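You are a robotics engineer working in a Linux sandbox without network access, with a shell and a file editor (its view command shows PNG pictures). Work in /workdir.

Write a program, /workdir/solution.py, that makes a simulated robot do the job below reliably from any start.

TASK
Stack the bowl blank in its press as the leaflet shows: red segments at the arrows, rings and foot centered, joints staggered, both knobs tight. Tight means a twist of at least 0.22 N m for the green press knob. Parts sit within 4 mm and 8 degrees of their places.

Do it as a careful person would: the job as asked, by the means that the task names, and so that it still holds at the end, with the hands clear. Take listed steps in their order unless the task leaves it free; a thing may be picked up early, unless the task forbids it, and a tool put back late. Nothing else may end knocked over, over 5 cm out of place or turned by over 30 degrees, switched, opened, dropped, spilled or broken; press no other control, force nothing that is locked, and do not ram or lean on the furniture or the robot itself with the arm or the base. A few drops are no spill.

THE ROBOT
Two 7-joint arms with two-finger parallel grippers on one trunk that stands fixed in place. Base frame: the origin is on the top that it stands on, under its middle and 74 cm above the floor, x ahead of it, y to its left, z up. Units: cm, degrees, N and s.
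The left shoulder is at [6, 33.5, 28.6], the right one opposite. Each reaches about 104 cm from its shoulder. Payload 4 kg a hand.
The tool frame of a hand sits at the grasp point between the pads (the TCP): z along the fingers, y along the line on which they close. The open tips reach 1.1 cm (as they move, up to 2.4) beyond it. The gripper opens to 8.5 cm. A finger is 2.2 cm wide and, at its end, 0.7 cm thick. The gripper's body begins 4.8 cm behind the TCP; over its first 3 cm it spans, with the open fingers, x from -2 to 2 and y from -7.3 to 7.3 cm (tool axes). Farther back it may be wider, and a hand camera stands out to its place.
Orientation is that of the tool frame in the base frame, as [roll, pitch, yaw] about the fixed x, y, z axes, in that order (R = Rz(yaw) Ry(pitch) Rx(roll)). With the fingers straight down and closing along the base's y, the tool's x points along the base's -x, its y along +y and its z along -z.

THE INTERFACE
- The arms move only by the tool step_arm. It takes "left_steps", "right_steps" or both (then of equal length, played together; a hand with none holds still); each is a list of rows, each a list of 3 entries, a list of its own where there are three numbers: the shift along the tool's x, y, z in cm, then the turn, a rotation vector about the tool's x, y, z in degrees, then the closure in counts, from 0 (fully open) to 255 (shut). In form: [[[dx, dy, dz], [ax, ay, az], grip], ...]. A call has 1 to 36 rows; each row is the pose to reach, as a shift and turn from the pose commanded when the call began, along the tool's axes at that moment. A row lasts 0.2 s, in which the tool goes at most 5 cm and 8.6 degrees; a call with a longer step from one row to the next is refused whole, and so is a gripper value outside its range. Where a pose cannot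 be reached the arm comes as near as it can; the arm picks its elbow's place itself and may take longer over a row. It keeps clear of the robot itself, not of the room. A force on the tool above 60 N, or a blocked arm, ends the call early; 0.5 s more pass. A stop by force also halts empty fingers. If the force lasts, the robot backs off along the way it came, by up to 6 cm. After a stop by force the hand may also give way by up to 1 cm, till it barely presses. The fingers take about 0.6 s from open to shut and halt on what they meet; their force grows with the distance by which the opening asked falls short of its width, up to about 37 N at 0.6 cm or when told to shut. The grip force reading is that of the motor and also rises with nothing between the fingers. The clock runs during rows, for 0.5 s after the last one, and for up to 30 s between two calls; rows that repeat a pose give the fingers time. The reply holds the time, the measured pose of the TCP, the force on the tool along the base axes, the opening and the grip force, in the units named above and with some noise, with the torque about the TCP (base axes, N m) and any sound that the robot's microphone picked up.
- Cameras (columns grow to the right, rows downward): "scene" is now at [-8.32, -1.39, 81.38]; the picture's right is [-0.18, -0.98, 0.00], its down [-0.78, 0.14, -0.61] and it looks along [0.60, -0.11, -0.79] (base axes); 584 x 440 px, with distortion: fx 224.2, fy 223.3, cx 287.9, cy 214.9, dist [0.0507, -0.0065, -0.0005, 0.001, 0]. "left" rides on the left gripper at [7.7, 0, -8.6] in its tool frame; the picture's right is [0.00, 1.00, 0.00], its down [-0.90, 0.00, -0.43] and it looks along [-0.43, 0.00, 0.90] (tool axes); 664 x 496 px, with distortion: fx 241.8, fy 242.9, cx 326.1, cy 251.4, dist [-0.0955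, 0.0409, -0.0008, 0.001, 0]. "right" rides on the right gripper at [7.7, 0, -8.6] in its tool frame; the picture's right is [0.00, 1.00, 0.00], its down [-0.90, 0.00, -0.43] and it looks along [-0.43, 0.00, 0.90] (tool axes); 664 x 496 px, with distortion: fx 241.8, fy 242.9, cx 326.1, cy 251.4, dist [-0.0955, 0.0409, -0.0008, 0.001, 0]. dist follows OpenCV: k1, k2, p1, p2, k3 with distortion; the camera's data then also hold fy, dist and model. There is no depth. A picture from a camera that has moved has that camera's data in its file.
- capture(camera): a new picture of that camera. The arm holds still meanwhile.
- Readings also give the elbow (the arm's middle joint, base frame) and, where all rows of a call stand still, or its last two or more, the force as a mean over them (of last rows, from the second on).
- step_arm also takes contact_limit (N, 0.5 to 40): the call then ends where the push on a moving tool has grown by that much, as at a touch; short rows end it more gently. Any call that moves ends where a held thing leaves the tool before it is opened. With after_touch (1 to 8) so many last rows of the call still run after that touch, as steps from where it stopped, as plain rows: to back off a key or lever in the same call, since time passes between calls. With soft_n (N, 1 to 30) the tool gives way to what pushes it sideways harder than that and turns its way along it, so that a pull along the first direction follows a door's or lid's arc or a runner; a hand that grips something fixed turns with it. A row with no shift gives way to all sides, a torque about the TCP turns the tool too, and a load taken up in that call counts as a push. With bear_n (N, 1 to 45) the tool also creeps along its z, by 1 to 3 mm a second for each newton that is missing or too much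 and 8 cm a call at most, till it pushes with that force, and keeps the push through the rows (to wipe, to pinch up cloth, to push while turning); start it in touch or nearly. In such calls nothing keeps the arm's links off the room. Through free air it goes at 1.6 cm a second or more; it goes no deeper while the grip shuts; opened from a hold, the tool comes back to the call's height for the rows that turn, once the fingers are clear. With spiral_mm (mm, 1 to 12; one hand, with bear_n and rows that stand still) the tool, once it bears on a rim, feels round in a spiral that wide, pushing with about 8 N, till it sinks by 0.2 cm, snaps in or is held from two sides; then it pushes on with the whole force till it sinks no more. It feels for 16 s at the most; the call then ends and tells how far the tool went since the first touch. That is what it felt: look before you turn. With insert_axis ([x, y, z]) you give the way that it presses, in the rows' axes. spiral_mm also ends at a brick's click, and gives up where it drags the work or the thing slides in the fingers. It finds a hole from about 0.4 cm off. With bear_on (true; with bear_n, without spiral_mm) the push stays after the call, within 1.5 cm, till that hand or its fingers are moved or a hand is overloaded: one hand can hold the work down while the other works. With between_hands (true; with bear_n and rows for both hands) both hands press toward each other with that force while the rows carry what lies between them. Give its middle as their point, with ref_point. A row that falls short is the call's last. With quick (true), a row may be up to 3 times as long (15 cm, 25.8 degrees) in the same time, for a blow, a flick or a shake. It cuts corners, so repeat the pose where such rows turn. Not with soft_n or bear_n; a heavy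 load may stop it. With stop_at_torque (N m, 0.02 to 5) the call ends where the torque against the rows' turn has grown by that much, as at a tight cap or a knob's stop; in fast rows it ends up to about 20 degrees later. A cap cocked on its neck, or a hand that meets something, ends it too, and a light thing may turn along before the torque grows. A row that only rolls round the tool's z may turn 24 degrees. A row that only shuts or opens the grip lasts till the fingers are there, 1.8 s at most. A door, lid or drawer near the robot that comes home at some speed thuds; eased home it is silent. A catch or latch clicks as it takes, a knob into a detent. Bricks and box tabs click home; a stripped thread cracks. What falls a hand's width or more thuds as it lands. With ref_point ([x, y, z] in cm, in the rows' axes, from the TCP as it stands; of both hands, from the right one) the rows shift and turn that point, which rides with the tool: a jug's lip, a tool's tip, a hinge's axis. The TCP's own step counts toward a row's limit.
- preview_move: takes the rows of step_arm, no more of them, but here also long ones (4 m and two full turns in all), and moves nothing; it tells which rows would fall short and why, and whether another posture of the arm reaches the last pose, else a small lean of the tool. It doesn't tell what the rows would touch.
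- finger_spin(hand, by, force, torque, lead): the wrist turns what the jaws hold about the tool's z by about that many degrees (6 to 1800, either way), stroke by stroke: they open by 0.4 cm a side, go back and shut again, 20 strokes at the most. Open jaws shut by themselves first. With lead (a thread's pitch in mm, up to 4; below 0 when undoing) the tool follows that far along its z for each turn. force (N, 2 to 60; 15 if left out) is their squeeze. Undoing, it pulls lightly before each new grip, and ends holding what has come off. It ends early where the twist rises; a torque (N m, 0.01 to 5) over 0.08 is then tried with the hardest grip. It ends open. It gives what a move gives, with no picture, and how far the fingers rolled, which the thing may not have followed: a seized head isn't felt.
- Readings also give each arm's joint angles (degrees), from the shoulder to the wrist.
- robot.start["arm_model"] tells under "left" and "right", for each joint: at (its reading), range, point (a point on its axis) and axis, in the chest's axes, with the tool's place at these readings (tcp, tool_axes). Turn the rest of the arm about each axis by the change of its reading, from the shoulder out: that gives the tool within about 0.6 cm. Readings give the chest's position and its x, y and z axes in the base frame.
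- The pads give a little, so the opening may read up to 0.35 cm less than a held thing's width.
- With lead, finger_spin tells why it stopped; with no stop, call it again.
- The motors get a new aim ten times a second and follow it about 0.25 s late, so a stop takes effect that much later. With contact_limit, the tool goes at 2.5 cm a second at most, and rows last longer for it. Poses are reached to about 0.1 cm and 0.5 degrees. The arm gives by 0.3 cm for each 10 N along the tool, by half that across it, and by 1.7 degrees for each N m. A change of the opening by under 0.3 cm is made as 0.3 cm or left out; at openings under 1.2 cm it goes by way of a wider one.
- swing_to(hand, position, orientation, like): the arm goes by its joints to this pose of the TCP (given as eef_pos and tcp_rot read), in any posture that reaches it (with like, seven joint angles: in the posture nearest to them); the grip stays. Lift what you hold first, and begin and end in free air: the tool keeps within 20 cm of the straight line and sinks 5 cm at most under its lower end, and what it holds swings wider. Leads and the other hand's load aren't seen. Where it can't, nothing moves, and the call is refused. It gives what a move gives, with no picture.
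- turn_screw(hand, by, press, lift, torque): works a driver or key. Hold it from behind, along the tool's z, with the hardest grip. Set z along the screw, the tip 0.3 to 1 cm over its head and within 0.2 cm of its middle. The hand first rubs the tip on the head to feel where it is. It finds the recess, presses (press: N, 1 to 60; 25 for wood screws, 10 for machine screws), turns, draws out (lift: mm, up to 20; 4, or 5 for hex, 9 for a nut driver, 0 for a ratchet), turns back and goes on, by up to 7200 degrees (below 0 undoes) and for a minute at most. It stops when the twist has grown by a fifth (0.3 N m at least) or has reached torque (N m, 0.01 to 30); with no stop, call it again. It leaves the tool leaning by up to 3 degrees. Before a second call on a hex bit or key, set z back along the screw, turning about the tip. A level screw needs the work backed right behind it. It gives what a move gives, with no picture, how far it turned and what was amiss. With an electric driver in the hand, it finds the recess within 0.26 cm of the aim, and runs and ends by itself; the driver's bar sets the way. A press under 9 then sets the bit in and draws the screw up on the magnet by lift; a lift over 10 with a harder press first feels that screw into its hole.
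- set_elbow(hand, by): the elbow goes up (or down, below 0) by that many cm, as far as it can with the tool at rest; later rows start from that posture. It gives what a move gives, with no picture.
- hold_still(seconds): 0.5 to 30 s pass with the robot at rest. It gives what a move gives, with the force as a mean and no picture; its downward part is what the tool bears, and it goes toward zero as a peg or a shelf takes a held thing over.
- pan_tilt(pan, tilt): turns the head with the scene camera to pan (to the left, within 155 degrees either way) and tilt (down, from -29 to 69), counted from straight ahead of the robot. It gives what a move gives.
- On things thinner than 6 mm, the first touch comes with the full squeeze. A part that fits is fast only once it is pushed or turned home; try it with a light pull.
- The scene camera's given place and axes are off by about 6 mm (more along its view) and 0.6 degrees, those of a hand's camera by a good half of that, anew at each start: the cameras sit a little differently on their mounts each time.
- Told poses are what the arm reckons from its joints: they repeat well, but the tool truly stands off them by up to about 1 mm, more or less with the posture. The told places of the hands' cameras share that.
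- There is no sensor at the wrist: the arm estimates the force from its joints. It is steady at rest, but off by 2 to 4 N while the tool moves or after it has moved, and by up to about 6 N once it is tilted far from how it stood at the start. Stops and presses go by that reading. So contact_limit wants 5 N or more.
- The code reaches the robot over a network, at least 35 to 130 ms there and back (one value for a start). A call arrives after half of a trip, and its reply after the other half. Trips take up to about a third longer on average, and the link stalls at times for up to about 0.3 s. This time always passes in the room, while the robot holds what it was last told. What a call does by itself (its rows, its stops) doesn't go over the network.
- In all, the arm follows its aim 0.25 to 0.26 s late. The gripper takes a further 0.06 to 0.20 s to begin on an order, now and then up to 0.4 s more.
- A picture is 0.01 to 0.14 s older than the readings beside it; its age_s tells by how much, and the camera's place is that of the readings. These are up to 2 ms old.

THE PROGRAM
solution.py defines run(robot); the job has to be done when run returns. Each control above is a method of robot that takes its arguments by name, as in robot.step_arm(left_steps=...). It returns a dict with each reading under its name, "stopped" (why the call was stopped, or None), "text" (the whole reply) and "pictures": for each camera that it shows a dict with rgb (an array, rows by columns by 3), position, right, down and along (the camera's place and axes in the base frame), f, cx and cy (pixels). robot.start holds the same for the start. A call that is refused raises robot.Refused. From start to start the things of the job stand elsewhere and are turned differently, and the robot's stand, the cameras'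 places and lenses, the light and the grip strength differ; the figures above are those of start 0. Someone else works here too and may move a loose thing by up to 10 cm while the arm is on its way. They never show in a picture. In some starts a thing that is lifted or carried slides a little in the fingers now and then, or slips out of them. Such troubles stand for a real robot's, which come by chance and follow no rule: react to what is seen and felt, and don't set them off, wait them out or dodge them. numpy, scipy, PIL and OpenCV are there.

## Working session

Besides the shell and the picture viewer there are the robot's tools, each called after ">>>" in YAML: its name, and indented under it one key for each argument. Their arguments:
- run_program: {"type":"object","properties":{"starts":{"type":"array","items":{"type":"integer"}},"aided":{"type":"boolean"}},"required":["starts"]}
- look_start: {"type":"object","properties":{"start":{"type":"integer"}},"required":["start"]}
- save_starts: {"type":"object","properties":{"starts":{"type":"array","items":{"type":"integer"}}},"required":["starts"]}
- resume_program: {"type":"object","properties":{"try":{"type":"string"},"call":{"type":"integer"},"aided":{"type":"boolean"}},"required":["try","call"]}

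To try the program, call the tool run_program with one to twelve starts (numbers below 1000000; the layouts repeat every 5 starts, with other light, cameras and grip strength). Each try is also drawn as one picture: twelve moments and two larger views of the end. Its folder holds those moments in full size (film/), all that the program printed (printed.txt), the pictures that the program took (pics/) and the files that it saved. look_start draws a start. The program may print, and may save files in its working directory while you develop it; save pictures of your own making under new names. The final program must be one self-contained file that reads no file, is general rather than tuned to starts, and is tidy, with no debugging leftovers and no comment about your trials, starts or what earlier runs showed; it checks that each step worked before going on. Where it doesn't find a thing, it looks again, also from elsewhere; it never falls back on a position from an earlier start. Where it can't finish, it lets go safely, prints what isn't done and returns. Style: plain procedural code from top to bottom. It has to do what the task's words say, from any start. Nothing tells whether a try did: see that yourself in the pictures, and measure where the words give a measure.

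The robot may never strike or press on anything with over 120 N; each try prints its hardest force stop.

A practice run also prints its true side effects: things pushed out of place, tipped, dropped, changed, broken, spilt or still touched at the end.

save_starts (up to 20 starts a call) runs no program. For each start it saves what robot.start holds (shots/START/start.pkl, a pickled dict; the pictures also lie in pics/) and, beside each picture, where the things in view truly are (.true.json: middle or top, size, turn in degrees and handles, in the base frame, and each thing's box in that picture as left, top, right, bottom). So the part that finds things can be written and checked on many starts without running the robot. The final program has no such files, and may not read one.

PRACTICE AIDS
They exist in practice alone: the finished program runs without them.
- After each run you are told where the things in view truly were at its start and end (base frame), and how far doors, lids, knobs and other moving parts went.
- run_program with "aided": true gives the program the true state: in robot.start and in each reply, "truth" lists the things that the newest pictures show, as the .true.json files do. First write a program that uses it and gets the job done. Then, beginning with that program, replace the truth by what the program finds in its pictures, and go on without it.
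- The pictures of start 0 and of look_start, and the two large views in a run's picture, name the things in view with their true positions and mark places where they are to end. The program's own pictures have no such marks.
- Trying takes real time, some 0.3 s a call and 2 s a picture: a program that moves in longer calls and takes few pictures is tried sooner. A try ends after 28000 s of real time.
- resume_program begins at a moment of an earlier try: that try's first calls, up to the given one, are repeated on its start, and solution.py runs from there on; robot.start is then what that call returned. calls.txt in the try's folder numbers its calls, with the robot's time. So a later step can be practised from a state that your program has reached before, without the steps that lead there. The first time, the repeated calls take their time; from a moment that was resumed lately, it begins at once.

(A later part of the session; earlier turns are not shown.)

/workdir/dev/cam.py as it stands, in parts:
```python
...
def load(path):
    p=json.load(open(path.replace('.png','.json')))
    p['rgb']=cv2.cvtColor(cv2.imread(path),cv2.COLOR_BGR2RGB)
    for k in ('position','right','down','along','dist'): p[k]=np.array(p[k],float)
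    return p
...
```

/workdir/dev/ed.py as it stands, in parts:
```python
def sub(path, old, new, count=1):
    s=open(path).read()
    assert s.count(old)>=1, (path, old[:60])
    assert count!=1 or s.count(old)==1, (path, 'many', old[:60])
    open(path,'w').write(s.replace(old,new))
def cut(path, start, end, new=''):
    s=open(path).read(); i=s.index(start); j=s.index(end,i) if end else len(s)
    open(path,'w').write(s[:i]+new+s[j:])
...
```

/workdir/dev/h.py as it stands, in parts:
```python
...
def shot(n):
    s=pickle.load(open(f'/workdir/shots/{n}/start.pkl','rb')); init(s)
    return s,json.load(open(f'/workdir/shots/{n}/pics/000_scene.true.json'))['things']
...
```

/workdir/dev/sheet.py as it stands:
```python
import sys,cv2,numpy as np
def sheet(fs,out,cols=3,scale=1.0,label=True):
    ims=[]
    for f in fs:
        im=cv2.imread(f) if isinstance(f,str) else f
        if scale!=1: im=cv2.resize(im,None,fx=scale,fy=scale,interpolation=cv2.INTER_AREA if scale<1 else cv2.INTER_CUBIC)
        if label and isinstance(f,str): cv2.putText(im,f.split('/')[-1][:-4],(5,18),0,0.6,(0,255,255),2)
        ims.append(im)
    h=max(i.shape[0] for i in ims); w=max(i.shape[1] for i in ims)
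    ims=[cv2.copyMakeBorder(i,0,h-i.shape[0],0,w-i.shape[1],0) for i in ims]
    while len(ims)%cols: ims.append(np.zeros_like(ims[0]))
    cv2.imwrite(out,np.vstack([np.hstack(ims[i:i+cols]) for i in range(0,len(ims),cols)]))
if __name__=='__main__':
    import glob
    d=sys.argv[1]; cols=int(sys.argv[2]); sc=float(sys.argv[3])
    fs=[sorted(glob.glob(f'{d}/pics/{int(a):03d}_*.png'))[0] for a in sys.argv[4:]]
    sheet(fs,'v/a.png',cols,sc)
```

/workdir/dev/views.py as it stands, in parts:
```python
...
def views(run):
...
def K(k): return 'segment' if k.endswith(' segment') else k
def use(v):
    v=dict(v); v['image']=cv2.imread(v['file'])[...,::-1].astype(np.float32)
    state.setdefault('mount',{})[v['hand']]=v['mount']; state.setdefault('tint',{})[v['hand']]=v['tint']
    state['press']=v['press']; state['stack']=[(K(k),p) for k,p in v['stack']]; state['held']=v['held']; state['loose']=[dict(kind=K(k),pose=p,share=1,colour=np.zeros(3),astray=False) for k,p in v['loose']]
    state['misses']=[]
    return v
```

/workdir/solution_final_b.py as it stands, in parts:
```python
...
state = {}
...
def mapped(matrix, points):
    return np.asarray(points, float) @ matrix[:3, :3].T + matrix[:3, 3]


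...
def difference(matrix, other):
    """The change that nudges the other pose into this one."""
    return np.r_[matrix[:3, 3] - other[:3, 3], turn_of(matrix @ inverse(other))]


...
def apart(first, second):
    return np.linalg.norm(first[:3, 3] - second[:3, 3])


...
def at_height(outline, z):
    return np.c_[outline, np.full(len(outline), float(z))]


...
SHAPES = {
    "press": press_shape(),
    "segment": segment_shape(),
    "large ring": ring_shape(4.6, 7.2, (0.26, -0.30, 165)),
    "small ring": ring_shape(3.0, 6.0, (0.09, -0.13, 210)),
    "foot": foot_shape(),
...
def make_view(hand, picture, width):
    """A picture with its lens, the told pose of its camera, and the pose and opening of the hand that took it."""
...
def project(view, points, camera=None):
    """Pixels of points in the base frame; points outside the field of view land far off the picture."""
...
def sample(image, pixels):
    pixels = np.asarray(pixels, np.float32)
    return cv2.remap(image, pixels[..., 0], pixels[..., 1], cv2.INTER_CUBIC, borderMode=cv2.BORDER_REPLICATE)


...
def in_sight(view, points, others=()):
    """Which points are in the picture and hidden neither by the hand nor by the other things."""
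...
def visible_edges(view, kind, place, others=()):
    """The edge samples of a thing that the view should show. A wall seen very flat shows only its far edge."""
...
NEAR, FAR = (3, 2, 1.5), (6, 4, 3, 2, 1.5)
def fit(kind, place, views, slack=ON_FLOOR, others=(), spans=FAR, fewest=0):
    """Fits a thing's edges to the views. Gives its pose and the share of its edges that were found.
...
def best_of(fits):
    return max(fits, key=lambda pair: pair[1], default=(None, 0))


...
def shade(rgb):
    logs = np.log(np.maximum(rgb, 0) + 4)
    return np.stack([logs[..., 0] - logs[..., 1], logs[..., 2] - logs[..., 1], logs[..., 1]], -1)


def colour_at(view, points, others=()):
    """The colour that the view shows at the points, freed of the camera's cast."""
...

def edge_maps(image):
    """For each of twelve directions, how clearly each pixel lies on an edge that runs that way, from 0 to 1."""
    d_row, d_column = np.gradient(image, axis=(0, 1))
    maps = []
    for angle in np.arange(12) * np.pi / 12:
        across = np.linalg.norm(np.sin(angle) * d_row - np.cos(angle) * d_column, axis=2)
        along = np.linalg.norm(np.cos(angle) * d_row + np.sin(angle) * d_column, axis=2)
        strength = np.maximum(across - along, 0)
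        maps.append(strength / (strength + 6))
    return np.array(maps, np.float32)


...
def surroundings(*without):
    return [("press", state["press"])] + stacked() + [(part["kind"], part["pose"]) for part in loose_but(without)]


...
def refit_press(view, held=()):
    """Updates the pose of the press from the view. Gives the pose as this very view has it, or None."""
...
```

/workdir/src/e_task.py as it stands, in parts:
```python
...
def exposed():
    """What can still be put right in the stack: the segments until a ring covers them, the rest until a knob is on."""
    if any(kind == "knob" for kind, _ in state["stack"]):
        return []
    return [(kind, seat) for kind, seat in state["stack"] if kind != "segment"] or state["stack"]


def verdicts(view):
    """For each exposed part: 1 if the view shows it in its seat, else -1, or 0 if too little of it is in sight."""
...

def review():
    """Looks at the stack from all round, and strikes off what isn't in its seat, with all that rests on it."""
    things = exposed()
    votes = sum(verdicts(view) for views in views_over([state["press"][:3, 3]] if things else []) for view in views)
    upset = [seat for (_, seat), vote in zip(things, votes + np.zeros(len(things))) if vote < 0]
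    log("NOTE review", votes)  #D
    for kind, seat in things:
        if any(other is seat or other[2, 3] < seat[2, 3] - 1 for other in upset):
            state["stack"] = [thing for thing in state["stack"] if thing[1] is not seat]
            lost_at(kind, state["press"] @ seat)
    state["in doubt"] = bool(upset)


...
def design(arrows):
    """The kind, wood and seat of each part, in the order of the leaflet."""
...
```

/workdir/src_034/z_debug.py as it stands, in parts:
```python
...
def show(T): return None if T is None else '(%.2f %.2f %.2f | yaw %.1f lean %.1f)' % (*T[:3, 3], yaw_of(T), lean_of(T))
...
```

```bash
cd /workdir/dev; cat > r48b.py <<'EOF'
from h import *
import h
h.show=show
s,_=shot(3)
D='/workdir/runs/036_start48/pics/'
def VV(n,w):
    f=glob.glob(D+f'{n:03d}_*.png')[0]; return make_view(f.split('_')[-1][:-4],load(f),w)
press,mount,des=pickle.load(open('/tmp/r48.pkl','rb')); state['mount']=mount
state.update(press=press,loose=[],stack=[('segment',seat) for i,(k,w,seat) in enumerate(des[:12]) if i not in (8,9)])
tot=0
for n in (261,280,283,285,290,292,296,298):
    out=[]; h.log=lambda *a:out.append(a)
    r=verdicts(VV(n,3.2)); print(n,r); tot=tot+r*(n>280)
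    for a in out:
        if a[0]=='   sits' and not a[4]: print('    ',*a[1:])
print(tot)
EOF
python3 r48b.py 2>&1 | tail -42
```

```text
261 [ 1  1  1  1  1  0 -1  1  1  0]
     segment (5.72 -3.30 2.10 | yaw -30.0 lean 0.0) False False 0.00 [0. 0. 0. 0. 0. 0.]
     segment (3.30 5.72 2.10 | yaw 60.0 lean 0.0) True False 0.66 [0.03 0.05 0.06 0.21 0.36 0.23]
     segment (6.60 -0.00 2.10 | yaw -0.0 lean 0.0) False False 0.00 [0. 0. 0. 0. 0. 0.]
280 [ 1  0 -1  1  1 -1  1  0  1  1]
     segment (-5.72 3.30 2.10 | yaw 150.0 lean 0.0) False False 0.00 [0. 0. 0. 0. 0. 0.]
     segment (-0.00 -6.60 2.10 | yaw -90.0 lean 0.0) True False 0.77 [0.01 0.06 0.01 0.02 0.54 0.  ]
     segment (5.72 -3.30 2.10 | yaw -30.0 lean 0.0) True False 0.78 [0.06 0.06 0.06 0.06 0.33 1.03]
     segment (-6.60 0.00 2.10 | yaw 180.0 lean 0.0) False False 0.00 [0. 0. 0. 0. 0. 0.]
283 [ 0  0  1 -1  1  1  0  1  1  1]
     segment (5.72 3.30 2.10 | yaw 30.0 lean 0.0) False False 0.73 [0.01 0.03 0.   0.03 0.01 0.53]
     segment (-5.72 3.30 2.10 | yaw 150.0 lean 0.0) False False 0.06 [0.09 0.02 0.   0.01 0.05 0.29]
     segment (0.00 6.60 2.10 | yaw 90.0 lean 0.0) True False 0.72 [0.06 0.06 0.   0.17 0.06 0.36]
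     segment (3.30 5.72 2.10 | yaw 60.0 lean 0.0) False False 0.24 [0.   0.01 0.   0.   0.   0.06]
285 [ 1  1  1  0 -1  1  1  1  1  1]
     segment (0.00 6.60 2.10 | yaw 90.0 lean 0.0) False False 0.18 [0.01 0.01 0.   0.02 0.   0.23]
     segment (-5.72 -3.30 2.10 | yaw -150.0 lean 0.0) True False 0.72 [0.01 0.02 0.01 0.03 0.01 3.15]
290 [ 1  1  0 -1  1  1  1  0  1  1]
     segment (-0.00 -6.60 2.10 | yaw -90.0 lean 0.0) False False 0.12 [0.08 0.12 0.   0.08 0.06 0.07]
     segment (0.00 6.60 2.10 | yaw 90.0 lean 0.0) True False 0.60 [0.02 0.   0.   0.04 0.03 2.49]
     segment (-6.60 0.00 2.10 | yaw 180.0 lean 0.0) False False 0.24 [0.06 0.05 0.   0.03 0.05 0.11]
292 [ 1  1  1 -1  0  1  1  1  0  1]
     segment (0.00 6.60 2.10 | yaw 90.0 lean 0.0) True False 0.78 [0.02 0.01 0.   0.05 0.11 0.  ]
     segment (-5.72 -3.30 2.10 | yaw -150.0 lean 0.0) False False 0.24 [0.07 0.   0.   0.01 0.04 0.04]
     segment (-3.30 -5.72 2.10 | yaw -120.0 lean 0.0) False False 0.55 [0.   0.02 0.   0.06 0.04 0.37]
296 [0 1 0 1 1 1 1 1 1 1]
     segment (5.72 3.30 2.10 | yaw 30.0 lean 0.0) False False 0.18 [0.25 0.35 0.02 0.15 0.16 1.99]
     segment (-0.00 -6.60 2.10 | yaw -90.0 lean 0.0) False False 0.79 [0.03 0.03 0.   0.05 0.01 0.42]
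298 [ 1  1  1 -1  1  0  1  1  1  0]
     segment (0.00 6.60 2.10 | yaw 90.0 lean 0.0) True False 0.73 [0.   0.03 0.01 0.02 0.04 0.69]
     segment (5.72 -3.30 2.10 | yaw -30.0 lean 0.0) False False 0.42 [0.47 0.15 0.02 0.25 0.23 0.02]
     segment (6.60 -0.00 2.10 | yaw -0.0 lean 0.0) False False 0.61 [0.06 0.05 0.01 0.02 0.03 0.19]
[ 4  5  4 -3  3  5  5  5  5  5]
```

```bash
cd /workdir; grep -l "NOTE review" runs/*/log.txt runs/*/printed.txt 2>/dev/null | head -40; echo; for f in runs/0[23]*/log.txt; do grep -H "NOTE review" $f; done | cut -c1-120 | head -70
```

```text
runs/023_start14/log.txt
runs/024_start0/log.txt
runs/024_start1/log.txt
runs/024_start2/log.txt
runs/024_start3/log.txt
runs/025_start24/log.txt
runs/026_start24/log.txt
runs/027_start24/log.txt
runs/028_start24/log.txt
runs/029_start24/log.txt
runs/031_start30/log.txt
runs/035_start40/log.txt
runs/035_start46/log.txt
runs/023_start14/printed.txt
runs/024_start0/printed.txt
runs/024_start1/printed.txt
runs/024_start2/printed.txt
runs/024_start3/printed.txt
runs/025_start24/printed.txt
runs/026_start24/printed.txt
runs/027_start24/printed.txt
runs/028_start24/printed.txt
runs/029_start24/printed.txt
runs/031_start30/printed.txt
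runs/035_start40/printed.txt
runs/035_start46/printed.txt

runs/023_start14/log.txt:[219 419s] NOTE review 4 []
runs/024_start0/log.txt:[148 363s] NOTE review [4]
runs/024_start0/log.txt:[431 975s] NOTE review [5 5]
runs/024_start0/log.txt:[626 1345s] NOTE review [1 4 4 4 5 5 3 5 4 5]
runs/024_start0/log.txt:[662 1404s] NOTE review [1 1 4 5 4 5 3 4 3 4 4]
runs/024_start0/log.txt:[795 1621s] NOTE review [1 1 1 5 5 5 4 5 4 5 5 4]
runs/024_start0/log.txt:[1362 2836s] NOTE review [4 6 6]
runs/024_start1/log.txt:[153 364s] NOTE review [6]
runs/024_start1/log.txt:[234 494s] NOTE review [5 5 5]
runs/024_start1/log.txt:[528 989s] NOTE review [4 4 4 6]
runs/024_start2/log.txt:[260 595s] NOTE review [6 5 6 6 5 6 4]
runs/024_start2/log.txt:[436 980s] NOTE review [1 5 5 4 5 5 3 4 3]
runs/024_start2/log.txt:[542 1134s] NOTE review [6]
runs/024_start3/log.txt:[357 756s] NOTE review [4 5 6 6 5 6 4 1]
runs/024_start3/log.txt:[482 1022s] NOTE review [4 5 6 6 5 6 4 1 1]
runs/025_start24/log.txt:[315 625s] NOTE review [1 1 1 4 4 4 2 4 3 2 5 4]
runs/026_start24/log.txt:[315 625s] NOTE review [1 1 1 4 4 2 3 5 3 2 5 4]
runs/027_start24/log.txt:[315 626s] NOTE review [1 1 1 4 4 4 3 5 2 2 4 4]
runs/028_start24/log.txt:[336 654s] NOTE review [6]
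runs/028_start24/log.txt:[466 875s] NOTE review [6 6]
runs/028_start24/log.txt:[579 1106s] NOTE review [6 6 6]
runs/029_start24/log.txt:[384 738s] NOTE review [1 1 1 4 4 2 3 5 3 2 4 4]
runs/029_start24/log.txt:[499 927s] NOTE review [6]
runs/029_start24/log.txt:[591 1073s] NOTE review [6 6 6]
runs/029_start24/log.txt:[729 1295s] NOTE review [5 2 4 6]
runs/031_start30/log.txt:[265 502s] NOTE review [4 4 1 5 5 5 4 4 4 4]
runs/031_start30/log.txt:[320 618s] NOTE review [3 5 3 4 6 4 1 1 4 5 1]
runs/035_start40/log.txt:[281 618s] NOTE review [1 1 1 5 5 5 4 4 4 4 4 4]
runs/035_start46/log.txt:[276 574s] NOTE review [1 1 1 4 4 4 4 4 4 4 4 4]
```

```bash
cd /workdir; cat > dev/sits.py <<'EOF'
import re,glob,collections,numpy as np
R=collections.defaultdict(list)
for f in sorted(glob.glob('runs/0[23]*/log.txt')):
    for l in open(f):
        m=re.search(r'sits (segment|large ring|small ring|foot|bar) (\(.*?\)) (True|False) (?:(True|False) )?([\d.]+) \[(.*)\]',l)
        if m and m[3]=='True':
            e=np.array(m[6].split(),float); R[m[1]].append((float(m[5]),np.hypot(*e[:2]),e[2],np.linalg.norm(e[3:]),f[5:17],l[:14]))
for k,v in R.items():
    a=np.array([x[:4] for x in v]); print(k,len(a),'share pct',np.percentile(a[:,0],[0,0.5,1,2,5,10,50]).round(2),'err max',np.percentile(a[:,1:],[99,100],axis=0).round(2).tolist())
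    for x in v:
        if x[0]<0.6 or x[1]>0.3 or x[2]>0.4 or x[3]>5: print('    ',np.round(x[:4],2),x[4],x[5])
EOF
python3 dev/sits.py | head -70; grep -m3 sits runs/031_start30/log.txt
```

```text
segment 1266 share pct [0.46 0.65 0.7  0.74 0.81 0.87 1.  ] err max [[0.22, 0.16, 2.68], [0.45, 0.21, 3.68]]
     [0.59 0.06 0.02 0.08] 026_start24/ [315 625s]    
     [0.46 0.2  0.16 3.63] 035_start40/ [262 588s]    
     [0.67 0.45 0.01 0.65] 035_start46/ [257 542s]    
large ring 84 share pct [0.75 0.79 0.83 0.86 0.86 0.88 0.94] err max [[0.3, 0.11, 1.03], [0.3, 0.12, 1.05]]
small ring 54 share pct [0.9  0.91 0.93 0.95 0.97 0.97 1.  ] err max [[0.15, 0.1, 0.89], [0.15, 0.11, 0.99]]
foot 50 share pct [0.85 0.85 0.85 0.86 0.87 0.89 0.96] err max [[0.15, 0.06, 1.34], [0.15, 0.06, 1.36]]
bar 24 share pct [0.91 0.91 0.92 0.92 0.94 0.94 0.97] err max [[0.1, 0.08, 0.66], [0.11, 0.08, 0.67]]
[56 141s]    sits segment (5.72 3.30 2.10 | yaw 30.0 lean 0.0) True True 0.96 [0.04 0.01 0.09 0.27 0.06 0.12]
[74 172s]    sits segment (5.72 3.30 2.10 | yaw 30.0 lean 0.0) False False 0.18 [0.03 0.02 0.   0.01 0.02 0.04]
[74 172s]    sits segment (-5.72 3.30 2.10 | yaw 150.0 lean 0.0) True True 0.93 [0.05 0.01 0.   0.   0.18 0.5 ]
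```

```bash
cd /workdir/dev; cat > r48c.py <<'EOF'
from h import *
import h
h.show=show
s,_=shot(3)
D='/workdir/runs/036_start48/pics/'
def VV(n,w):
    f=glob.glob(D+f'{n:03d}_*.png')[0]; return make_view(f.split('_')[-1][:-4],load(f),w)
press,mount,des=pickle.load(open('/tmp/r48.pkl','rb')); state['mount']=mount
for pics,have in (((283,285,290,292,296,298),[0,1,2,3,4,5,6,7,10,11]),((163,165,169,171,176,178),None)):
  for gap in range(12):
    if have is None:
        have0=[0,1,2]+[i for i in (3,4,5) if colour_at(VV(pics[0],3.2),mapped(press@des[i][2],SHAPES['segment']['face']))[0]>0.25 or colour_at(VV(pics[2],3.2),mapped(press@des[i][2],SHAPES['segment']['face']))[0]>0.25]
    else: have0=have
    if gap in have0: continue
    state.update(press=press,loose=[],stack=[('segment',des[i][2]) for i in have0+[gap]])
    line=''
    for n in pics:
        out=[]; h.log=lambda *a:out.append(a)
        r=verdicts(VV(n,3.2)); a=[a for a in out if a[0]=='   sits'][-1]
        e=a[6]; near=np.hypot(*e[:2])<.3 and e[2]<.4 and np.linalg.norm(e[3:])<5
        line+=f" {a[5]}{'T' if a[3] else '-'}{'n' if near else 'X'}"
    print(have0,gap,line)
EOF
python3 r48c.py 2>&1 | tail -42
```

```text
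[0, 1, 2, 3, 4, 5, 6, 7, 10, 11] 8  0.97-n 0.92Tn 1.00TX 0.95-n 0.42-n 0.32Tn
[0, 1, 2, 3, 4, 5, 6, 7, 10, 11] 9  0.68Tn 0.48-X 0.89Tn 0.90TX 0.97-n 0.78Tn
[0, 1, 2, 4, 5] 3  1.00TX 0.24-n 0.72Tn 0.73TX 0.62Tn 0.53Tn
[0, 1, 2, 4, 5] 6  0.48-X 0.42TX 0.72Tn 0.65TX 0.76TX 0.56Tn
[0, 1, 2, 4, 5] 7  1.00TX 1.00-n 0.18-n 0.68TX 0.97-n 0.91Tn
[0, 1, 2, 4, 5] 8  0.97-n 0.96Tn 1.00TX 0.85-n 0.30-n 0.45Tn
[0, 1, 2, 4, 5] 9  0.73TX 0.61-X 0.78TX 0.80TX 0.72Tn 0.60Tn
[0, 1, 2, 4, 5] 10  0.97-n 0.81Tn 0.96TX 0.55-X 1.00Tn 0.52Tn
[0, 1, 2, 4, 5] 11  0.93Tn 0.53TX 0.97-n 0.92Tn 0.36Tn 0.55-X
```

```bash
cd /workdir; ls runs/*/log.txt | tr '\n' ' '; grep -m2 calibrated runs/031_start30/log.txt; grep -m1 -B3 -A3 "sits" runs/031_start30/log.txt; grep -m2 "arrows" runs/031_start30/log.txt; grep -m3 found runs/031_start30/log.txt; sed -n 50,58p runs/031_start30/calls.txt; cat src/z_debug.py | head -50
```

```text
runs/007_start0/log.txt runs/008_start0/log.txt runs/009_start0/log.txt runs/010_start0/log.txt runs/011_start0/log.txt runs/012_start0/log.txt runs/013_start0/log.txt runs/014_start0/log.txt runs/015_start0/log.txt runs/016_start1/log.txt runs/016_start2/log.txt runs/016_start3/log.txt runs/016_start4/log.txt runs/016_start6/log.txt runs/016_start7/log.txt runs/017_start10/log.txt runs/017_start11/log.txt runs/017_start12/log.txt runs/017_start13/log.txt runs/017_start14/log.txt runs/017_start17/log.txt runs/017_start8/log.txt runs/017_start9/log.txt runs/018_start0/log.txt runs/019_start18/log.txt runs/019_start19/log.txt runs/019_start20/log.txt runs/019_start21/log.txt runs/019_start22/log.txt runs/019_start23/log.txt runs/020_start14/log.txt runs/021_start24/log.txt runs/021_start26/log.txt runs/021_start27/log.txt runs/021_start28/log.txt runs/021_start29/log.txt runs/022_start0/log.txt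 runs/022_start1/log.txt runs/022_start2/log.txt runs/023_start1/log.txt runs/023_start14/log.txt runs/023_start24/log.txt runs/023_start4/log.txt runs/024_start0/log.txt runs/024_start1/log.txt runs/024_start2/log.txt runs/024_start3/log.txt runs/025_start24/log.txt runs/026_start24/log.txt runs/027_start24/log.txt runs/028_start24/log.txt runs/029_start24/log.txt runs/030_start0/log.txt runs/031_start30/log.txt runs/031_start31/log.txt runs/031_start32/log.txt runs/031_start33/log.txt runs/031_start34/log.txt runs/032_start33/log.txt runs/035_start40/log.txt runs/035_start46/log.txt [10 22s] calibrated left (41.12 3.62 -0.00 | yaw 48.0 lean 0.0) 0.9891196834817013 [ 0.19 -0.22  0.72] [-0.13  0.25 -0.46]
[21 46s] calibrated right (40.98 3.70 -0.02 | yaw 47.2 lean 0.0) 0.9835390946502057 [ 0.08  0.28 -0.66] [0.13 0.18 0.36]
[55 141s]   move l [42.15 10.17 10.43] h-12 err [ 0.04  0.06  0.01 -0.01  0.15 -0.13] F [0.3 1.5 0.8] w 3.31 j [ 49.  25.  14. 126.  11.  12. -35.] el 66.8  
[56 141s] look left 3.3
[56 141s] press (41.14 3.59 0.04 | yaw 48.0 lean 0.1) 0.99
[56 141s]    sits segment (5.72 3.30 2.10 | yaw 30.0 lean 0.0) True True 0.96 [0.04 0.01 0.09 0.27 0.06 0.12]
[56 141s] placed segment
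[56 141s]   try segment (23.10 -25.71 0.90 | yaw 135.1 lean 0.0) (34.86 1.55 2.10 | yaw -162.0 lean 0.0) left 0 cost 0.2 1.6 further 2.7
[56 141s]   try segment (23.10 -25.71 0.90 | yaw 135.1 lean 0.0) (34.86 1.55 2.10 | yaw -162.0 lean 0.0) left 1 cost 0.3 1.5 further 0.5
[21 46s] arrows [0.03 0.85 0.04 0.04 0.05 0.93 0.04 0.02 0.02 0.73 0.02 0.02] 30
[21 46s] found bar (72.58 28.03 0.90 | yaw 131.9 lean 0.0) 0.96 [ 0.1  -0.13  5.32]
[21 46s] found foot (19.83 -6.51 0.90 | yaw 2.0 lean 0.0) 0.86 [ 0.33 -0.24  4.38]
[21 46s] found small ring (56.30 25.34 0.90 | yaw 21.3 lean 0.0) 0.97 [ 0.11 -0.15  5.27]
50 133.7 s step_arm
51 135.5 s step_arm
52 136.2 s step_arm
53 138.2 s step_arm
54 139.2 s step_arm
55 140.6 s step_arm
56 140.6 s capture
57 142.7 s preview_move
58 150.8 s step_arm


np.set_printoptions(suppress=True, precision=2, linewidth=250)
def log(*a):
    with open("log.txt", "a") as f: print("[%s %.0fs]" % (state.get("calls", 0), state["readings"].get("time", 0)), *a, file=f)
    if str(a[0])[:4] in ("PLAC", "NOTE"): print(*a)
def show(T): return None if T is None else '(%.2f %.2f %.2f | yaw %.1f lean %.1f)' % (*T[:3, 3], yaw_of(T), lean_of(T))
def extra(reply):
    return " | ".join(l for l in reply["text"].split("\n") if l and not l.startswith(("time", "left_", "right_", "chest", "head")) and "joints allow" not in l)
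def checkpoint():
    import pickle
    pickle.dump({k: v for k, v in state.items() if k not in ("robot", "views", "readings")}, open("state_%03d.pkl" % state["calls"], "wb"))
def keep_view(view):
    import pickle
    with open("views.pkl", "ab") as f: pickle.dump(dict({k: v for k, v in view.items() if k != "image"}, call=state["calls"], mount=state["mount"][view["hand"]], tint=state["tint"][view["hand"]], press=state.get("press"), stack=list(state["stack"]), held={h: dict(v) for h, v in state["held"].items()}, loose=[(p["kind"], p["pose"]) for p in state["loose"]]), f)
```

```bash
cd /workdir/dev; ls ../runs/*/views.pkl | tr '\n' ' '; grep -ln "views.pkl" *.py; ls ../runs/031_start30/ | head -8; ls ../runs/031_start30/pics/*.png | wc -l; grep -c capture ../runs/031_start30/calls.txt
```

```text
../runs/017_start10/views.pkl ../runs/017_start11/views.pkl ../runs/017_start12/views.pkl ../runs/017_start13/views.pkl ../runs/017_start14/views.pkl ../runs/017_start17/views.pkl ../runs/017_start8/views.pkl ../runs/017_start9/views.pkl ../runs/019_start18/views.pkl ../runs/019_start19/views.pkl ../runs/019_start20/views.pkl ../runs/019_start21/views.pkl ../runs/019_start22/views.pkl ../runs/019_start23/views.pkl ../runs/020_start14/views.pkl ../runs/021_start24/views.pkl ../runs/021_start26/views.pkl ../runs/021_start27/views.pkl ../runs/021_start28/views.pkl ../runs/021_start29/views.pkl ../runs/022_start0/views.pkl ../runs/022_start1/views.pkl ../runs/022_start2/views.pkl ../runs/023_start1/views.pkl ../runs/023_start14/views.pkl ../runs/023_start24/views.pkl ../runs/023_start4/views.pkl ../runs/024_start0/views.pkl ../runs/024_start1/views.pkl ../runs/024_start2/views.pkl ../runs/024_start3/views.pkl ../runs/025_start24/views.pkl ../runs/026_start24/views.pkl ../runs/027_start24/views.pkl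 ../runs/028_start24/views.pkl ../runs/029_start24/views.pkl ../runs/030_start0/views.pkl ../runs/031_start30/views.pkl ../runs/031_start31/views.pkl ../runs/031_start32/views.pkl ../runs/031_start33/views.pkl ../runs/031_start34/views.pkl ../runs/032_start33/views.pkl ../runs/035_start40/views.pkl ../runs/035_start46/views.pkl dropdata.py
views.py
calls.txt
film
film.png
log.txt
pics
printed.txt
solution.py
state_021.pkl
127
124
```

```bash
cd /workdir/dev; cat views.py; sed -n '/^def look/,/^def /p' ../src/c_motion.py
```

```text
from h import *
import h
def views(run):
    d=f'/workdir/runs/{run}'; out=[]
    pics=sorted(glob.glob(d+'/pics/*.png')); pics=[p for p in pics if not os.path.basename(p).startswith('000') and 'scene' not in p]
    with open(d+'/views.pkl','rb') as f:
        while True:
            try: out.append(pickle.load(f))
            except EOFError: break
    pics=pics[len(pics)-len(out):]
    for v,p in zip(out,pics): v['file']=p
    assert len(out)==len(pics),(len(out),len(pics))
    return {v['call']:v for v in out}
def K(k): return 'segment' if k.endswith(' segment') else k
def use(v):
    v=dict(v); v['image']=cv2.imread(v['file'])[...,::-1].astype(np.float32)
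    state.setdefault('mount',{})[v['hand']]=v['mount']; state.setdefault('tint',{})[v['hand']]=v['tint']
    state['press']=v['press']; state['stack']=[(K(k),p) for k,p in v['stack']]; state['held']=v['held']; state['loose']=[dict(kind=K(k),pose=p,share=1,colour=np.zeros(3),astray=False) for k,p in v['loose']]
    state['misses']=[]
    return v
def look(hand):
    """A new view, placed so that it agrees with the reading of the tool."""
    view = make_view(hand, call("capture", camera=hand)["pictures"][hand], float(reading(hand, "width")))
    offset = reading(hand, "eef_pos") - view["tool"][:3, 3]
    view["told"], view["tool"] = shifted(view["told"], offset), shifted(view["tool"], offset)
    state["views"] = state["views"][-9:] + [view]
    log("look", hand, view["width"])  #D
    keep_view(view)  #D
    return view


def rows_for(hand, poses):
```

```bash
cd /workdir/dev; cat > vdata.py <<'EOF'
from views import *
import views as W
from multiprocessing import Pool
h.log=lambda *a:None; h.show=show
GRID=at_height(np.array([(x,y*(1.73+0.267*x)) for x in (-0.85,0,0.85) for y in (-0.78,-0.39,0,0.39,0.78)]),2.2)
def work(run):
    rows=[]
    try: vs=W.views(run)
    except Exception as e: return rows
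    rng=np.random.default_rng(0)
    log=open(f'/workdir/runs/{run}/log.txt').read()
    import re
    m=re.search(r'arrows \[.*\] (\d+)',log)
    if not m: return rows
    des=design(int(m[1])+np.array([0,120,240]))[:12]
    for c,v in vs.items():
        if v['held'] or v['press'] is None or not v['stack'] or any(K(k)!='segment' for k,_ in v['stack']): continue
        if not re.search(r'\[%d \d+s\]    sits'%c,log): continue
        v=use(v); refit_press(v)
        for i,(k,wood,seat) in enumerate(des):
            filled=any(apart(seat,s)<1 for _,s in state['stack'])
            wanted, slack = state["press"] @ seat, np.array([0.5, 0.5, 0.15, 2, 2, 5])
            others = [thing for thing in surroundings() if apart(thing[1], wanted) > 1]
            nvis=len(visible_edges(v, k, wanted, others))/len(SHAPES[k]["edges"])
            if nvis<0.1: continue
            place, share = best_of(fit(k, wanted, [v], slack, others, spans) for spans in (NEAR, FAR))
            p0,s0=fit(k, wanted, [v], np.array([.1,.1,.05,.5,.5,1.5]), others, (2,1.5))
            pts=mapped(wanted,GRID); seen=in_sight(v,pts,others)
            px=shade(sample(cv2.blur(v["image"], (3, 3)), project(v, pts)[None])[0])-state['tint'][v['hand']]
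            rows.append(dict(run=run,call=c,i=i,wood=wood,filled=filled,nvis=nvis,share=share,s0=s0,err=np.abs(difference(place,wanted)),seen=seen,px=px,n=len(state['stack'])))
    return rows
if __name__=='__main__':
    runs=[os.path.basename(os.path.dirname(f)) for f in sorted(glob.glob('/workdir/runs/0[23]*/views.pkl'))]
    runs=[r for r in runs if r[:3] in ('021','023','024','029','031','035','030')]
    with Pool(2) as p: rows=sum(p.map(work,runs,1),[])
    pickle.dump(rows,open('/tmp/vdata.pkl','wb')); print(len(rows),sum(r['filled'] for r in rows),set(r['run'] for r in rows))
EOF
time python3 vdata.py 2>&1 | tail
```

```text
1753 1007 {'031_start31', '031_start32', '031_start30', '024_start2', '024_start3', '035_start46', '035_start40', '031_start34', '024_start1', '031_start33', '024_start0'}
real	0m51.124s
user	1m37.180s
sys	0m0.821s
```

```bash
cd /workdir/dev; cat > vana.py <<'EOF'
import pickle,numpy as np
np.set_printoptions(suppress=True,precision=2,linewidth=200)
rows=[r for r in pickle.load(open('/tmp/vdata.pkl','rb')) if r['nvis']>0.15]
WOODS = dict(red=(0.61, -0.28, 105), dark=(0.27, -0.20, 100), pale=(0.04, -0.08, 220))
def miss(wood,colour):
    red,blue,green=WOODS[wood]
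    brighter = colour[..., 2] - np.log(green + 4)
    fade, vivid = np.exp(-0.85 * np.maximum(brighter, 0)), np.hypot(red, blue)
    return np.sqrt(((colour[..., 0] - red * fade) / (0.035 + 0.09 * vivid)) ** 2 + ((colour[..., 1] - blue * fade) / (0.05 + 0.1 * vivid)) ** 2 + (brighter / 0.3) ** 2)
for r in rows:
    px=r['px'][r['seen']]; r['ns']=len(px); e=r['err']
    r['near']=np.hypot(*e[:2])<.3 and e[2]<.4 and np.linalg.norm(e[3:])<5
    if len(px):
        d=np.abs(px-np.median(px,0))
        r['spread']=np.percentile(np.linalg.norm(d/(0.04,0.04,0.15),axis=1),85)
        r['miss']=np.percentile(miss(r['wood'],px),80); r['med']=miss(r['wood'],np.median(px,0))
P=[0,1,5,25,50,75,95,99,100]
for wood in WOODS:
  for filled in (True,False):
    rs=[r for r in rows if r['wood']==wood and r['filled']==filled]
    if not rs: continue
    print(wood,filled,len(rs),'near',np.mean([r['near'] for r in rs]).round(2),'sits',np.mean([r['near'] and r['share']>.8 for r in rs]).round(2), 'ns>=6',np.mean([r['ns']>=6 for r in rs]).round(2))
    rs=[r for r in rs if r['ns']>=6]
    for k in ('share','s0','spread','miss','med'): print('   %6s'%k,np.percentile([r[k] for r in rs],P))
EOF
python3 vana.py
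```

```text
red True 374 near 0.98 sits 0.86 ns>=6 0.91
    share [0.2  0.24 0.41 0.93 0.98 1.   1.   1.   1.  ]
       s0 [0.06 0.17 0.33 0.9  0.97 1.   1.   1.   1.  ]
   spread [0.23 0.4  0.52 0.72 0.98 1.41 4.87 6.71 7.73]
     miss [ 0.25  0.28  0.38  0.62  0.87  1.51  5.52  7.91 14.17]
      med [ 0.04  0.09  0.2   0.46  0.71  1.24  4.82  7.   12.88]
red False 36 near 0.92 sits 0.03 ns>=6 0.94
    share [0.21 0.22 0.24 0.29 0.4  0.53 0.73 0.79 0.81]
       s0 [0.16 0.17 0.19 0.24 0.31 0.41 0.64 0.77 0.78]
   spread [0.25 0.46 0.98 4.31 6.11 6.72 7.12 7.32 7.4 ]
     miss [3.22 3.3  3.56 3.79 3.91 3.98 6.22 6.72 6.78]
      med [2.35 2.45 3.23 3.69 3.81 3.91 5.34 6.42 6.49]
dark True 289 near 0.99 sits 0.88 ns>=6 0.99
    share [0.22 0.29 0.42 0.89 0.96 1.   1.   1.   1.  ]
       s0 [0.14 0.24 0.32 0.77 0.91 0.97 1.   1.   1.  ]
   spread [ 0.28  0.31  0.42  0.57  0.77  1.02  3.82  8.5  10.1 ]
     miss [0.27 0.33 0.42 0.62 0.91 1.57 4.05 6.19 7.49]
      med [0.05 0.14 0.24 0.44 0.72 1.25 3.17 5.3  6.32]
dark False 148 near 0.88 sits 0.01 ns>=6 0.76
    share [0.28 0.3  0.33 0.49 0.57 0.66 0.72 0.8  0.97]
       s0 [0.09 0.15 0.19 0.32 0.42 0.57 0.69 0.78 0.88]
   spread [ 0.27  0.31  0.85  1.51  5.54  7.45 10.68 12.47 13.24]
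     miss [1.52 2.5  2.68 2.79 3.   4.1  5.84 6.62 6.9 ]
      med [1.38 1.42 1.93 2.52 2.72 2.93 4.18 5.9  6.32]
pale True 262 near 0.98 sits 0.81 ns>=6 1.0
    share [0.19 0.24 0.37 1.   1.   1.   1.   1.   1.  ]
       s0 [0.11 0.15 0.26 0.97 1.   1.   1.   1.   1.  ]
   spread [ 0.1   0.12  0.15  0.24  0.39  0.76  5.75 13.37 21.19]
     miss [ 0.16  0.19  0.31  0.65  1.05  1.77  6.79 14.42 21.  ]
      med [ 0.07  0.12  0.21  0.51  0.85  1.38  4.98 13.29 20.24]
pale False 506 near 0.72 sits 0.19 ns>=6 0.99
    share [0.17 0.28 0.35 0.52 0.67 0.8  0.97 1.   1.  ]
       s0 [0.   0.07 0.14 0.27 0.41 0.62 0.9  1.   1.  ]
   spread [ 0.18  0.38  1.09  3.59  5.93  8.77 20.39 24.96 27.82]
     miss [ 0.46  0.88  2.1   4.71  6.63  8.87 18.29 23.56 27.51]
      med [0.1  0.43 0.85 1.97 3.43 5.79 7.04 7.91 8.15]
```

```bash
cd /workdir/dev; sed -i "s#pics=sorted(glob.glob(d+'/pics/\*.png'));#pics=sorted(glob.glob(d+'/pics/*.png'),key=lambda f:int(os.path.basename(f).split('_')[0]));#" views.py; python3 vdata.py; python3 vana.py
```

```text
1754 1006 {'031_start34', '024_start2', '024_start1', '031_start32', '035_start40', '031_start33', '031_start30', '024_start0', '035_start46', '024_start3', '031_start31'}
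red True 374 near 1.0 sits 0.98 ns>=6 0.91
    share [0.72 0.84 0.88 0.96 1.   1.   1.   1.   1.  ]
       s0 [0.45 0.67 0.82 0.93 0.98 1.   1.   1.   1.  ]
   spread [0.37 0.46 0.54 0.7  0.9  1.23 2.1  3.83 4.87]
     miss [0.25 0.28 0.38 0.6  0.81 1.17 2.24 2.65 3.05]
      med [0.04 0.09 0.2  0.44 0.67 0.93 1.83 2.24 2.52]
red False 36 near 0.83 sits 0.0 ns>=6 0.94
    share [0.24 0.24 0.26 0.32 0.42 0.57 0.72 0.73 0.73]
       s0 [0.16 0.16 0.19 0.24 0.33 0.43 0.65 0.73 0.78]
   spread [0.9  0.94 1.05 5.39 6.24 6.74 7.12 7.32 7.4 ]
     miss [3.62 3.62 3.65 3.74 3.85 3.94 4.04 4.1  4.11]
      med [3.54 3.54 3.56 3.67 3.76 3.88 3.97 4.04 4.08]
dark True 290 near 1.0 sits 0.98 ns>=6 0.99
    share [0.75 0.77 0.83 0.92 0.97 1.   1.   1.   1.  ]
       s0 [0.38 0.5  0.65 0.82 0.92 0.97 1.   1.   1.  ]
   spread [0.3  0.36 0.43 0.55 0.72 0.94 1.33 2.19 3.24]
     miss [0.27 0.33 0.42 0.62 0.88 1.31 1.94 2.32 2.57]
      med [0.05 0.14 0.24 0.44 0.69 1.02 1.67 2.04 2.15]
dark False 150 near 0.85 sits 0.02 ns>=6 0.77
    share [0.28 0.33 0.4  0.53 0.6  0.67 0.74 0.8  0.86]
       s0 [0.09 0.16 0.19 0.33 0.44 0.59 0.69 0.78 0.83]
   spread [ 0.66  0.73  0.9   1.61  5.76  7.38 10.68 12.47 13.24]
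     miss [2.42 2.46 2.52 2.73 2.91 3.52 5.44 5.78 6.3 ]
      med [1.56 1.81 1.97 2.41 2.66 2.82 3.01 3.24 3.29]
pale True 261 near 1.0 sits 1.0 ns>=6 1.0
    share [0.83 0.97 1.   1.   1.   1.   1.   1.   1.  ]
       s0 [0.78 0.9  0.97 1.   1.   1.   1.   1.   1.  ]
   spread [0.1  0.12 0.15 0.21 0.31 0.47 0.91 1.32 1.95]
     miss [0.16 0.19 0.28 0.59 0.9  1.25 2.05 2.63 2.8 ]
      med [0.07 0.1  0.18 0.47 0.79 1.04 1.84 2.4  2.52]
pale False 509 near 0.71 sits 0.21 ns>=6 0.99
    share [0.21 0.3  0.39 0.57 0.7  0.81 0.97 1.   1.  ]
       s0 [0.   0.07 0.14 0.29 0.44 0.64 0.91 1.   1.  ]
   spread [ 0.81  1.11  1.99  4.25  6.35  9.13 20.45 24.92 27.82]
     miss [ 1.23  1.5   2.57  5.26  6.78  9.11 18.69 23.55 27.51]
      med [0.07 0.54 1.   2.04 3.36 5.85 7.04 7.74 8.15]
```

```bash
cd /workdir; grep -n "colour_miss\|colour_at\|WOODS\|verdicts" src/*.py; cat dev/ed.py; cp -r src src_036
```

```text
src/a_shapes.py:92:WOODS = [(0.61, -0.28, 105), (0.27, -0.20, 100), (0.04, -0.08, 220)]
src/a_shapes.py:149:                colours=WOODS, period=360, yaw_step=8, height=2.2, alike=turned(360))
src/b_vision.py:191:def colour_at(view, points, others=()):
src/b_vision.py:200:def colour_miss(kind, colour):
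src/b_vision.py:213:    return 1 / (1 + (colour_miss(kind, shade(image) - state["tint"][view["hand"]]) / 3.5) ** 4)
src/d_find.py:62:            colours = [colour_at(view, mapped(press, SHAPES["press"]["face"])) for view in views]
src/d_find.py:75:        colours = np.array([colour_at(view, points) for view in views])
src/d_find.py:89:    colours = np.array([colour_at(view, points, others) for view in views])
src/d_find.py:91:    return np.median(colours, 0) if len(colours) and np.median(colour_miss(kind, colours)) < 5 else None
src/e_task.py:498:def verdicts(view):
src/e_task.py:517:    votes = sum(verdicts(view) for views in views_over([state["press"][:3, 3]] if things else []) for view in views)
src/e_task.py:539:        seen = verdicts(look(hand))
def sub(path, old, new, count=1):
    s=open(path).read()
    assert s.count(old)>=1, (path, old[:60])
    assert count!=1 or s.count(old)==1, (path, 'many', old[:60])
    open(path,'w').write(s.replace(old,new))
def cut(path, start, end, new=''):
    s=open(path).read(); i=s.index(start); j=s.index(end,i) if end else len(s)
    open(path,'w').write(s[:i]+new+s[j:])
A,B,C,D,T=['/workdir/src/'+f for f in ('a_shapes.py','b_vision.py','c_motion.py','d_find.py','e_task.py')]
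```

```bash
cd /workdir; PYTHONPATH=dev python3 - <<'EOF'
from ed import *
sub(A,'WOODS = [(0.61, -0.28, 105), (0.27, -0.20, 100), (0.04, -0.08, 220)]','WOODS = {"red": (0.61, -0.28, 105), "dark": (0.27, -0.20, 100), "pale": (0.04, -0.08, 220)}')
sub(A,'colours=WOODS, period=360','colours=list(WOODS.values()), period=360')
cut(B,'def colour_at(','def edge_maps(','''def colours_at(view, points, others=()):
    """The colours that the view shows at the points in sight, freed of the camera's cast."""
    points = points[in_sight(view, points, others)]
    if not len(points):
        return np.zeros((0, 3))
    return shade(sample(cv2.blur(view["image"], (3, 3)), project(view, points)[None])[0]) - state["tint"][view["hand"]]


def colour_at(view, points, others=()):
    colours = colours_at(view, points, others)
    return np.median(colours, 0) if len(colours) else np.full(3, np.nan)


def colour_miss(palette, colour):
    """How far a colour is from the nearest one of the palette, in steps of its usual spread. Glare bleaches it."""
    squares = []
    for red, blue, green in palette:
        brighter = colour[..., 2] - np.log(green + 4)
        fade, vivid = np.exp(-0.85 * np.maximum(brighter, 0)), np.hypot(red, blue)
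        squares.append(((colour[..., 0] - red * fade) / (0.035 + 0.09 * vivid)) ** 2
                       + ((colour[..., 1] - blue * fade) / (0.05 + 0.1 * vivid)) ** 2 + (brighter / 0.3) ** 2)
    return np.sqrt(np.min(squares, 0))


def colour_map(view, kind, image):
    """How well each pixel has a colour of the kind, from 0 to 1."""
    return 1 / (1 + (colour_miss(SHAPES[kind]["colours"], shade(image) - state["tint"][view["hand"]]) / 3.5) ** 4)


''')
sub(D,'''    return np.median(colours, 0) if len(colours) and np.median(colour_miss(kind, colours)) < 5 else None''',
'''    plausible = len(colours) and np.median(colour_miss(SHAPES[kind]["colours"], colours)) < 5
    return np.median(colours, 0) if plausible else None''')
cut(T,'def verdicts(view):','def review():','''def verdict(view, kind, seat):
    """1 if the view shows the part in its seat, -1 if it shows otherwise, and 0 if it doesn't tell.

    A gap between two segments has much the same edges as a segment, so the colour of the wood counts too.
    """
    wanted, slack = state["press"] @ seat, np.array([0.5, 0.5, 0.15, 2, 2, 5])
    others = [thing for thing in surroundings() if apart(thing[1], wanted) > 0.1]
    place, share = best_of(fit(kind, wanted, [view], slack, others, spans) for spans in (NEAR, FAR))
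    wood = next(wood for _, wood, at in state["design"] if apart(at, seat) < 1)
    colours = colours_at(view, mapped(wanted, SHAPES[kind]["face"]), others)
    raw = share  #D
    if wood and len(colours):
        share -= 0.15 * max(0, np.percentile(colour_miss([WOODS[wood]], colours), 80) - 2)
    error = np.abs(difference(place, wanted))
    near = np.hypot(*error[:2]) < 0.3 and error[2] < 0.4 and np.linalg.norm(error[3:]) < 5
    telling = len(visible_edges(view, kind, wanted, others)) > 0.15 * len(SHAPES[kind]["edges"])
    log("   sits", kind, show(seat), telling, near, raw, share, error, np.percentile(colour_miss([WOODS[wood]], colours), 80) if wood and len(colours) else 0)  #D
    if near and share > 0.55:
        return int(share > 0.75)
    return -int(telling)


def verdicts(view):
    refit_press(view)
    return np.array([verdict(view, kind, seat) for kind, seat in exposed()], int)


''')
EOF
cd dev; cat > vdata.py <<'EOF'
from views import *
import views as W
from multiprocessing import Pool
out=[]
h.log=lambda *a:out.append(a); h.show=show
def work(run):
    rows=[]
    try: vs=W.views(run)
    except Exception as e: return rows
    log=open(f'/workdir/runs/{run}/log.txt').read()
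    import re
    m=re.search(r'arrows \[.*\] (\d+)',log)
    if not m: return rows
    state['design']=design(int(m[1])+np.array([0,120,240])); des=state['design'][:12]
    for c,v in vs.items():
        if v['held'] or v['press'] is None or not v['stack'] or any(K(k)!='segment' for k,_ in v['stack']): continue
        if not re.search(r'\[%d \d+s\]    sits'%c,log): continue
        v=use(v); refit_press(v)
        for i,(k,wood,seat) in enumerate(des):
            mine=[s for _,s in state['stack'] if apart(seat,s)<1]
            r=verdict(v,k,mine[0] if mine else seat); a=out[-1]
            rows.append(dict(run=run,call=c,i=i,wood=wood,filled=bool(mine),telling=a[3],near=a[4],raw=a[5],share=a[6],miss=a[8],r=r))
    return rows
if __name__=='__main__':
    runs=[os.path.basename(os.path.dirname(f)) for f in sorted(glob.glob('/workdir/runs/0[23]*/views.pkl'))]
    runs=[r for r in runs if r[:3] in ('021','023','024','029','031','035','030')]
    with Pool(2) as p: rows=sum(p.map(work,runs,1),[])
    pickle.dump(rows,open('/tmp/vdata.pkl','wb')); print(len(rows),sum(r['filled'] for r in rows))
EOF
cat > vana.py <<'EOF'
import pickle,numpy as np,sys
np.set_printoptions(suppress=True,precision=2,linewidth=200)
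rows=pickle.load(open(sys.argv[1] if len(sys.argv)>1 else '/tmp/vdata.pkl','rb'))
P=[0,1,5,25,50,75,95,99,100]
for wood in ('red','dark','pale'):
  for filled in (True,False):
    rs=[r for r in rows if r['wood']==wood and r['filled']==filled]
    if not rs: continue
    t=[r for r in rs if r['telling']]; u=[r for r in rs if not r['telling']]
    print(wood,filled,'telling -1/0/1',[sum(r['r']==k for r in t) for k in (-1,0,1)],'other',[sum(r['r']==k for r in u) for k in (0,1)])
    for k in ('raw','miss','share'): print('   %6s'%k,np.percentile([r[k] for r in t],P))
EOF
python3 vdata.py; python3 vana.py
```

```text
2124 1212
red True telling -1/0/1 [0, 2, 372] other [64, 45]
      raw [0.72 0.79 0.87 0.96 0.99 1.   1.   1.   1.  ]
     miss [0.19 0.27 0.36 0.6  0.79 1.14 2.15 2.6  2.87]
    share [0.72 0.79 0.86 0.95 0.98 1.   1.   1.   1.  ]
red False telling -1/0/1 [36, 0, 0] other [12, 0]
      raw [0.24 0.24 0.27 0.35 0.43 0.58 0.71 0.73 0.73]
     miss [3.16 3.18 3.57 3.83 3.99 4.12 4.6  5.14 5.36]
    share [-0.17 -0.15 -0.07 -0.    0.13  0.33  0.44  0.45  0.45]
dark True telling -1/0/1 [0, 3, 287] other [71, 2]
      raw [0.75 0.77 0.83 0.92 0.97 1.   1.   1.   1.  ]
     miss [0.23 0.3  0.39 0.58 0.85 1.3  1.95 2.41 2.68]
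    share [0.75 0.77 0.83 0.91 0.96 1.   1.   1.   1.  ]
dark False telling -1/0/1 [130, 18, 2] other [18, 0]
      raw [0.21 0.24 0.3  0.49 0.58 0.67 0.74 0.83 0.89]
     miss [1.81 1.99 2.39 2.65 2.79 2.96 3.31 4.25 5.17]
    share [-0.01  0.1   0.15  0.36  0.46  0.54  0.62  0.76  0.8 ]
pale True telling -1/0/1 [0, 0, 261] other [78, 27]
      raw [0.83 0.97 1.   1.   1.   1.   1.   1.   1.  ]
     miss [0.14 0.17 0.26 0.56 0.85 1.23 1.97 2.54 2.67]
    share [0.83 0.91 0.97 1.   1.   1.   1.   1.   1.  ]
pale False telling -1/0/1 [417, 63, 29] other [182, 5]
      raw [0.21 0.3  0.39 0.57 0.7  0.81 0.97 1.   1.  ]
     miss [ 1.09  1.28  2.28  4.32  6.42  7.64 12.19 21.52 29.64]
    share [-3.81 -2.19 -0.94 -0.27  0.02  0.44  0.77  0.88  0.92]
```

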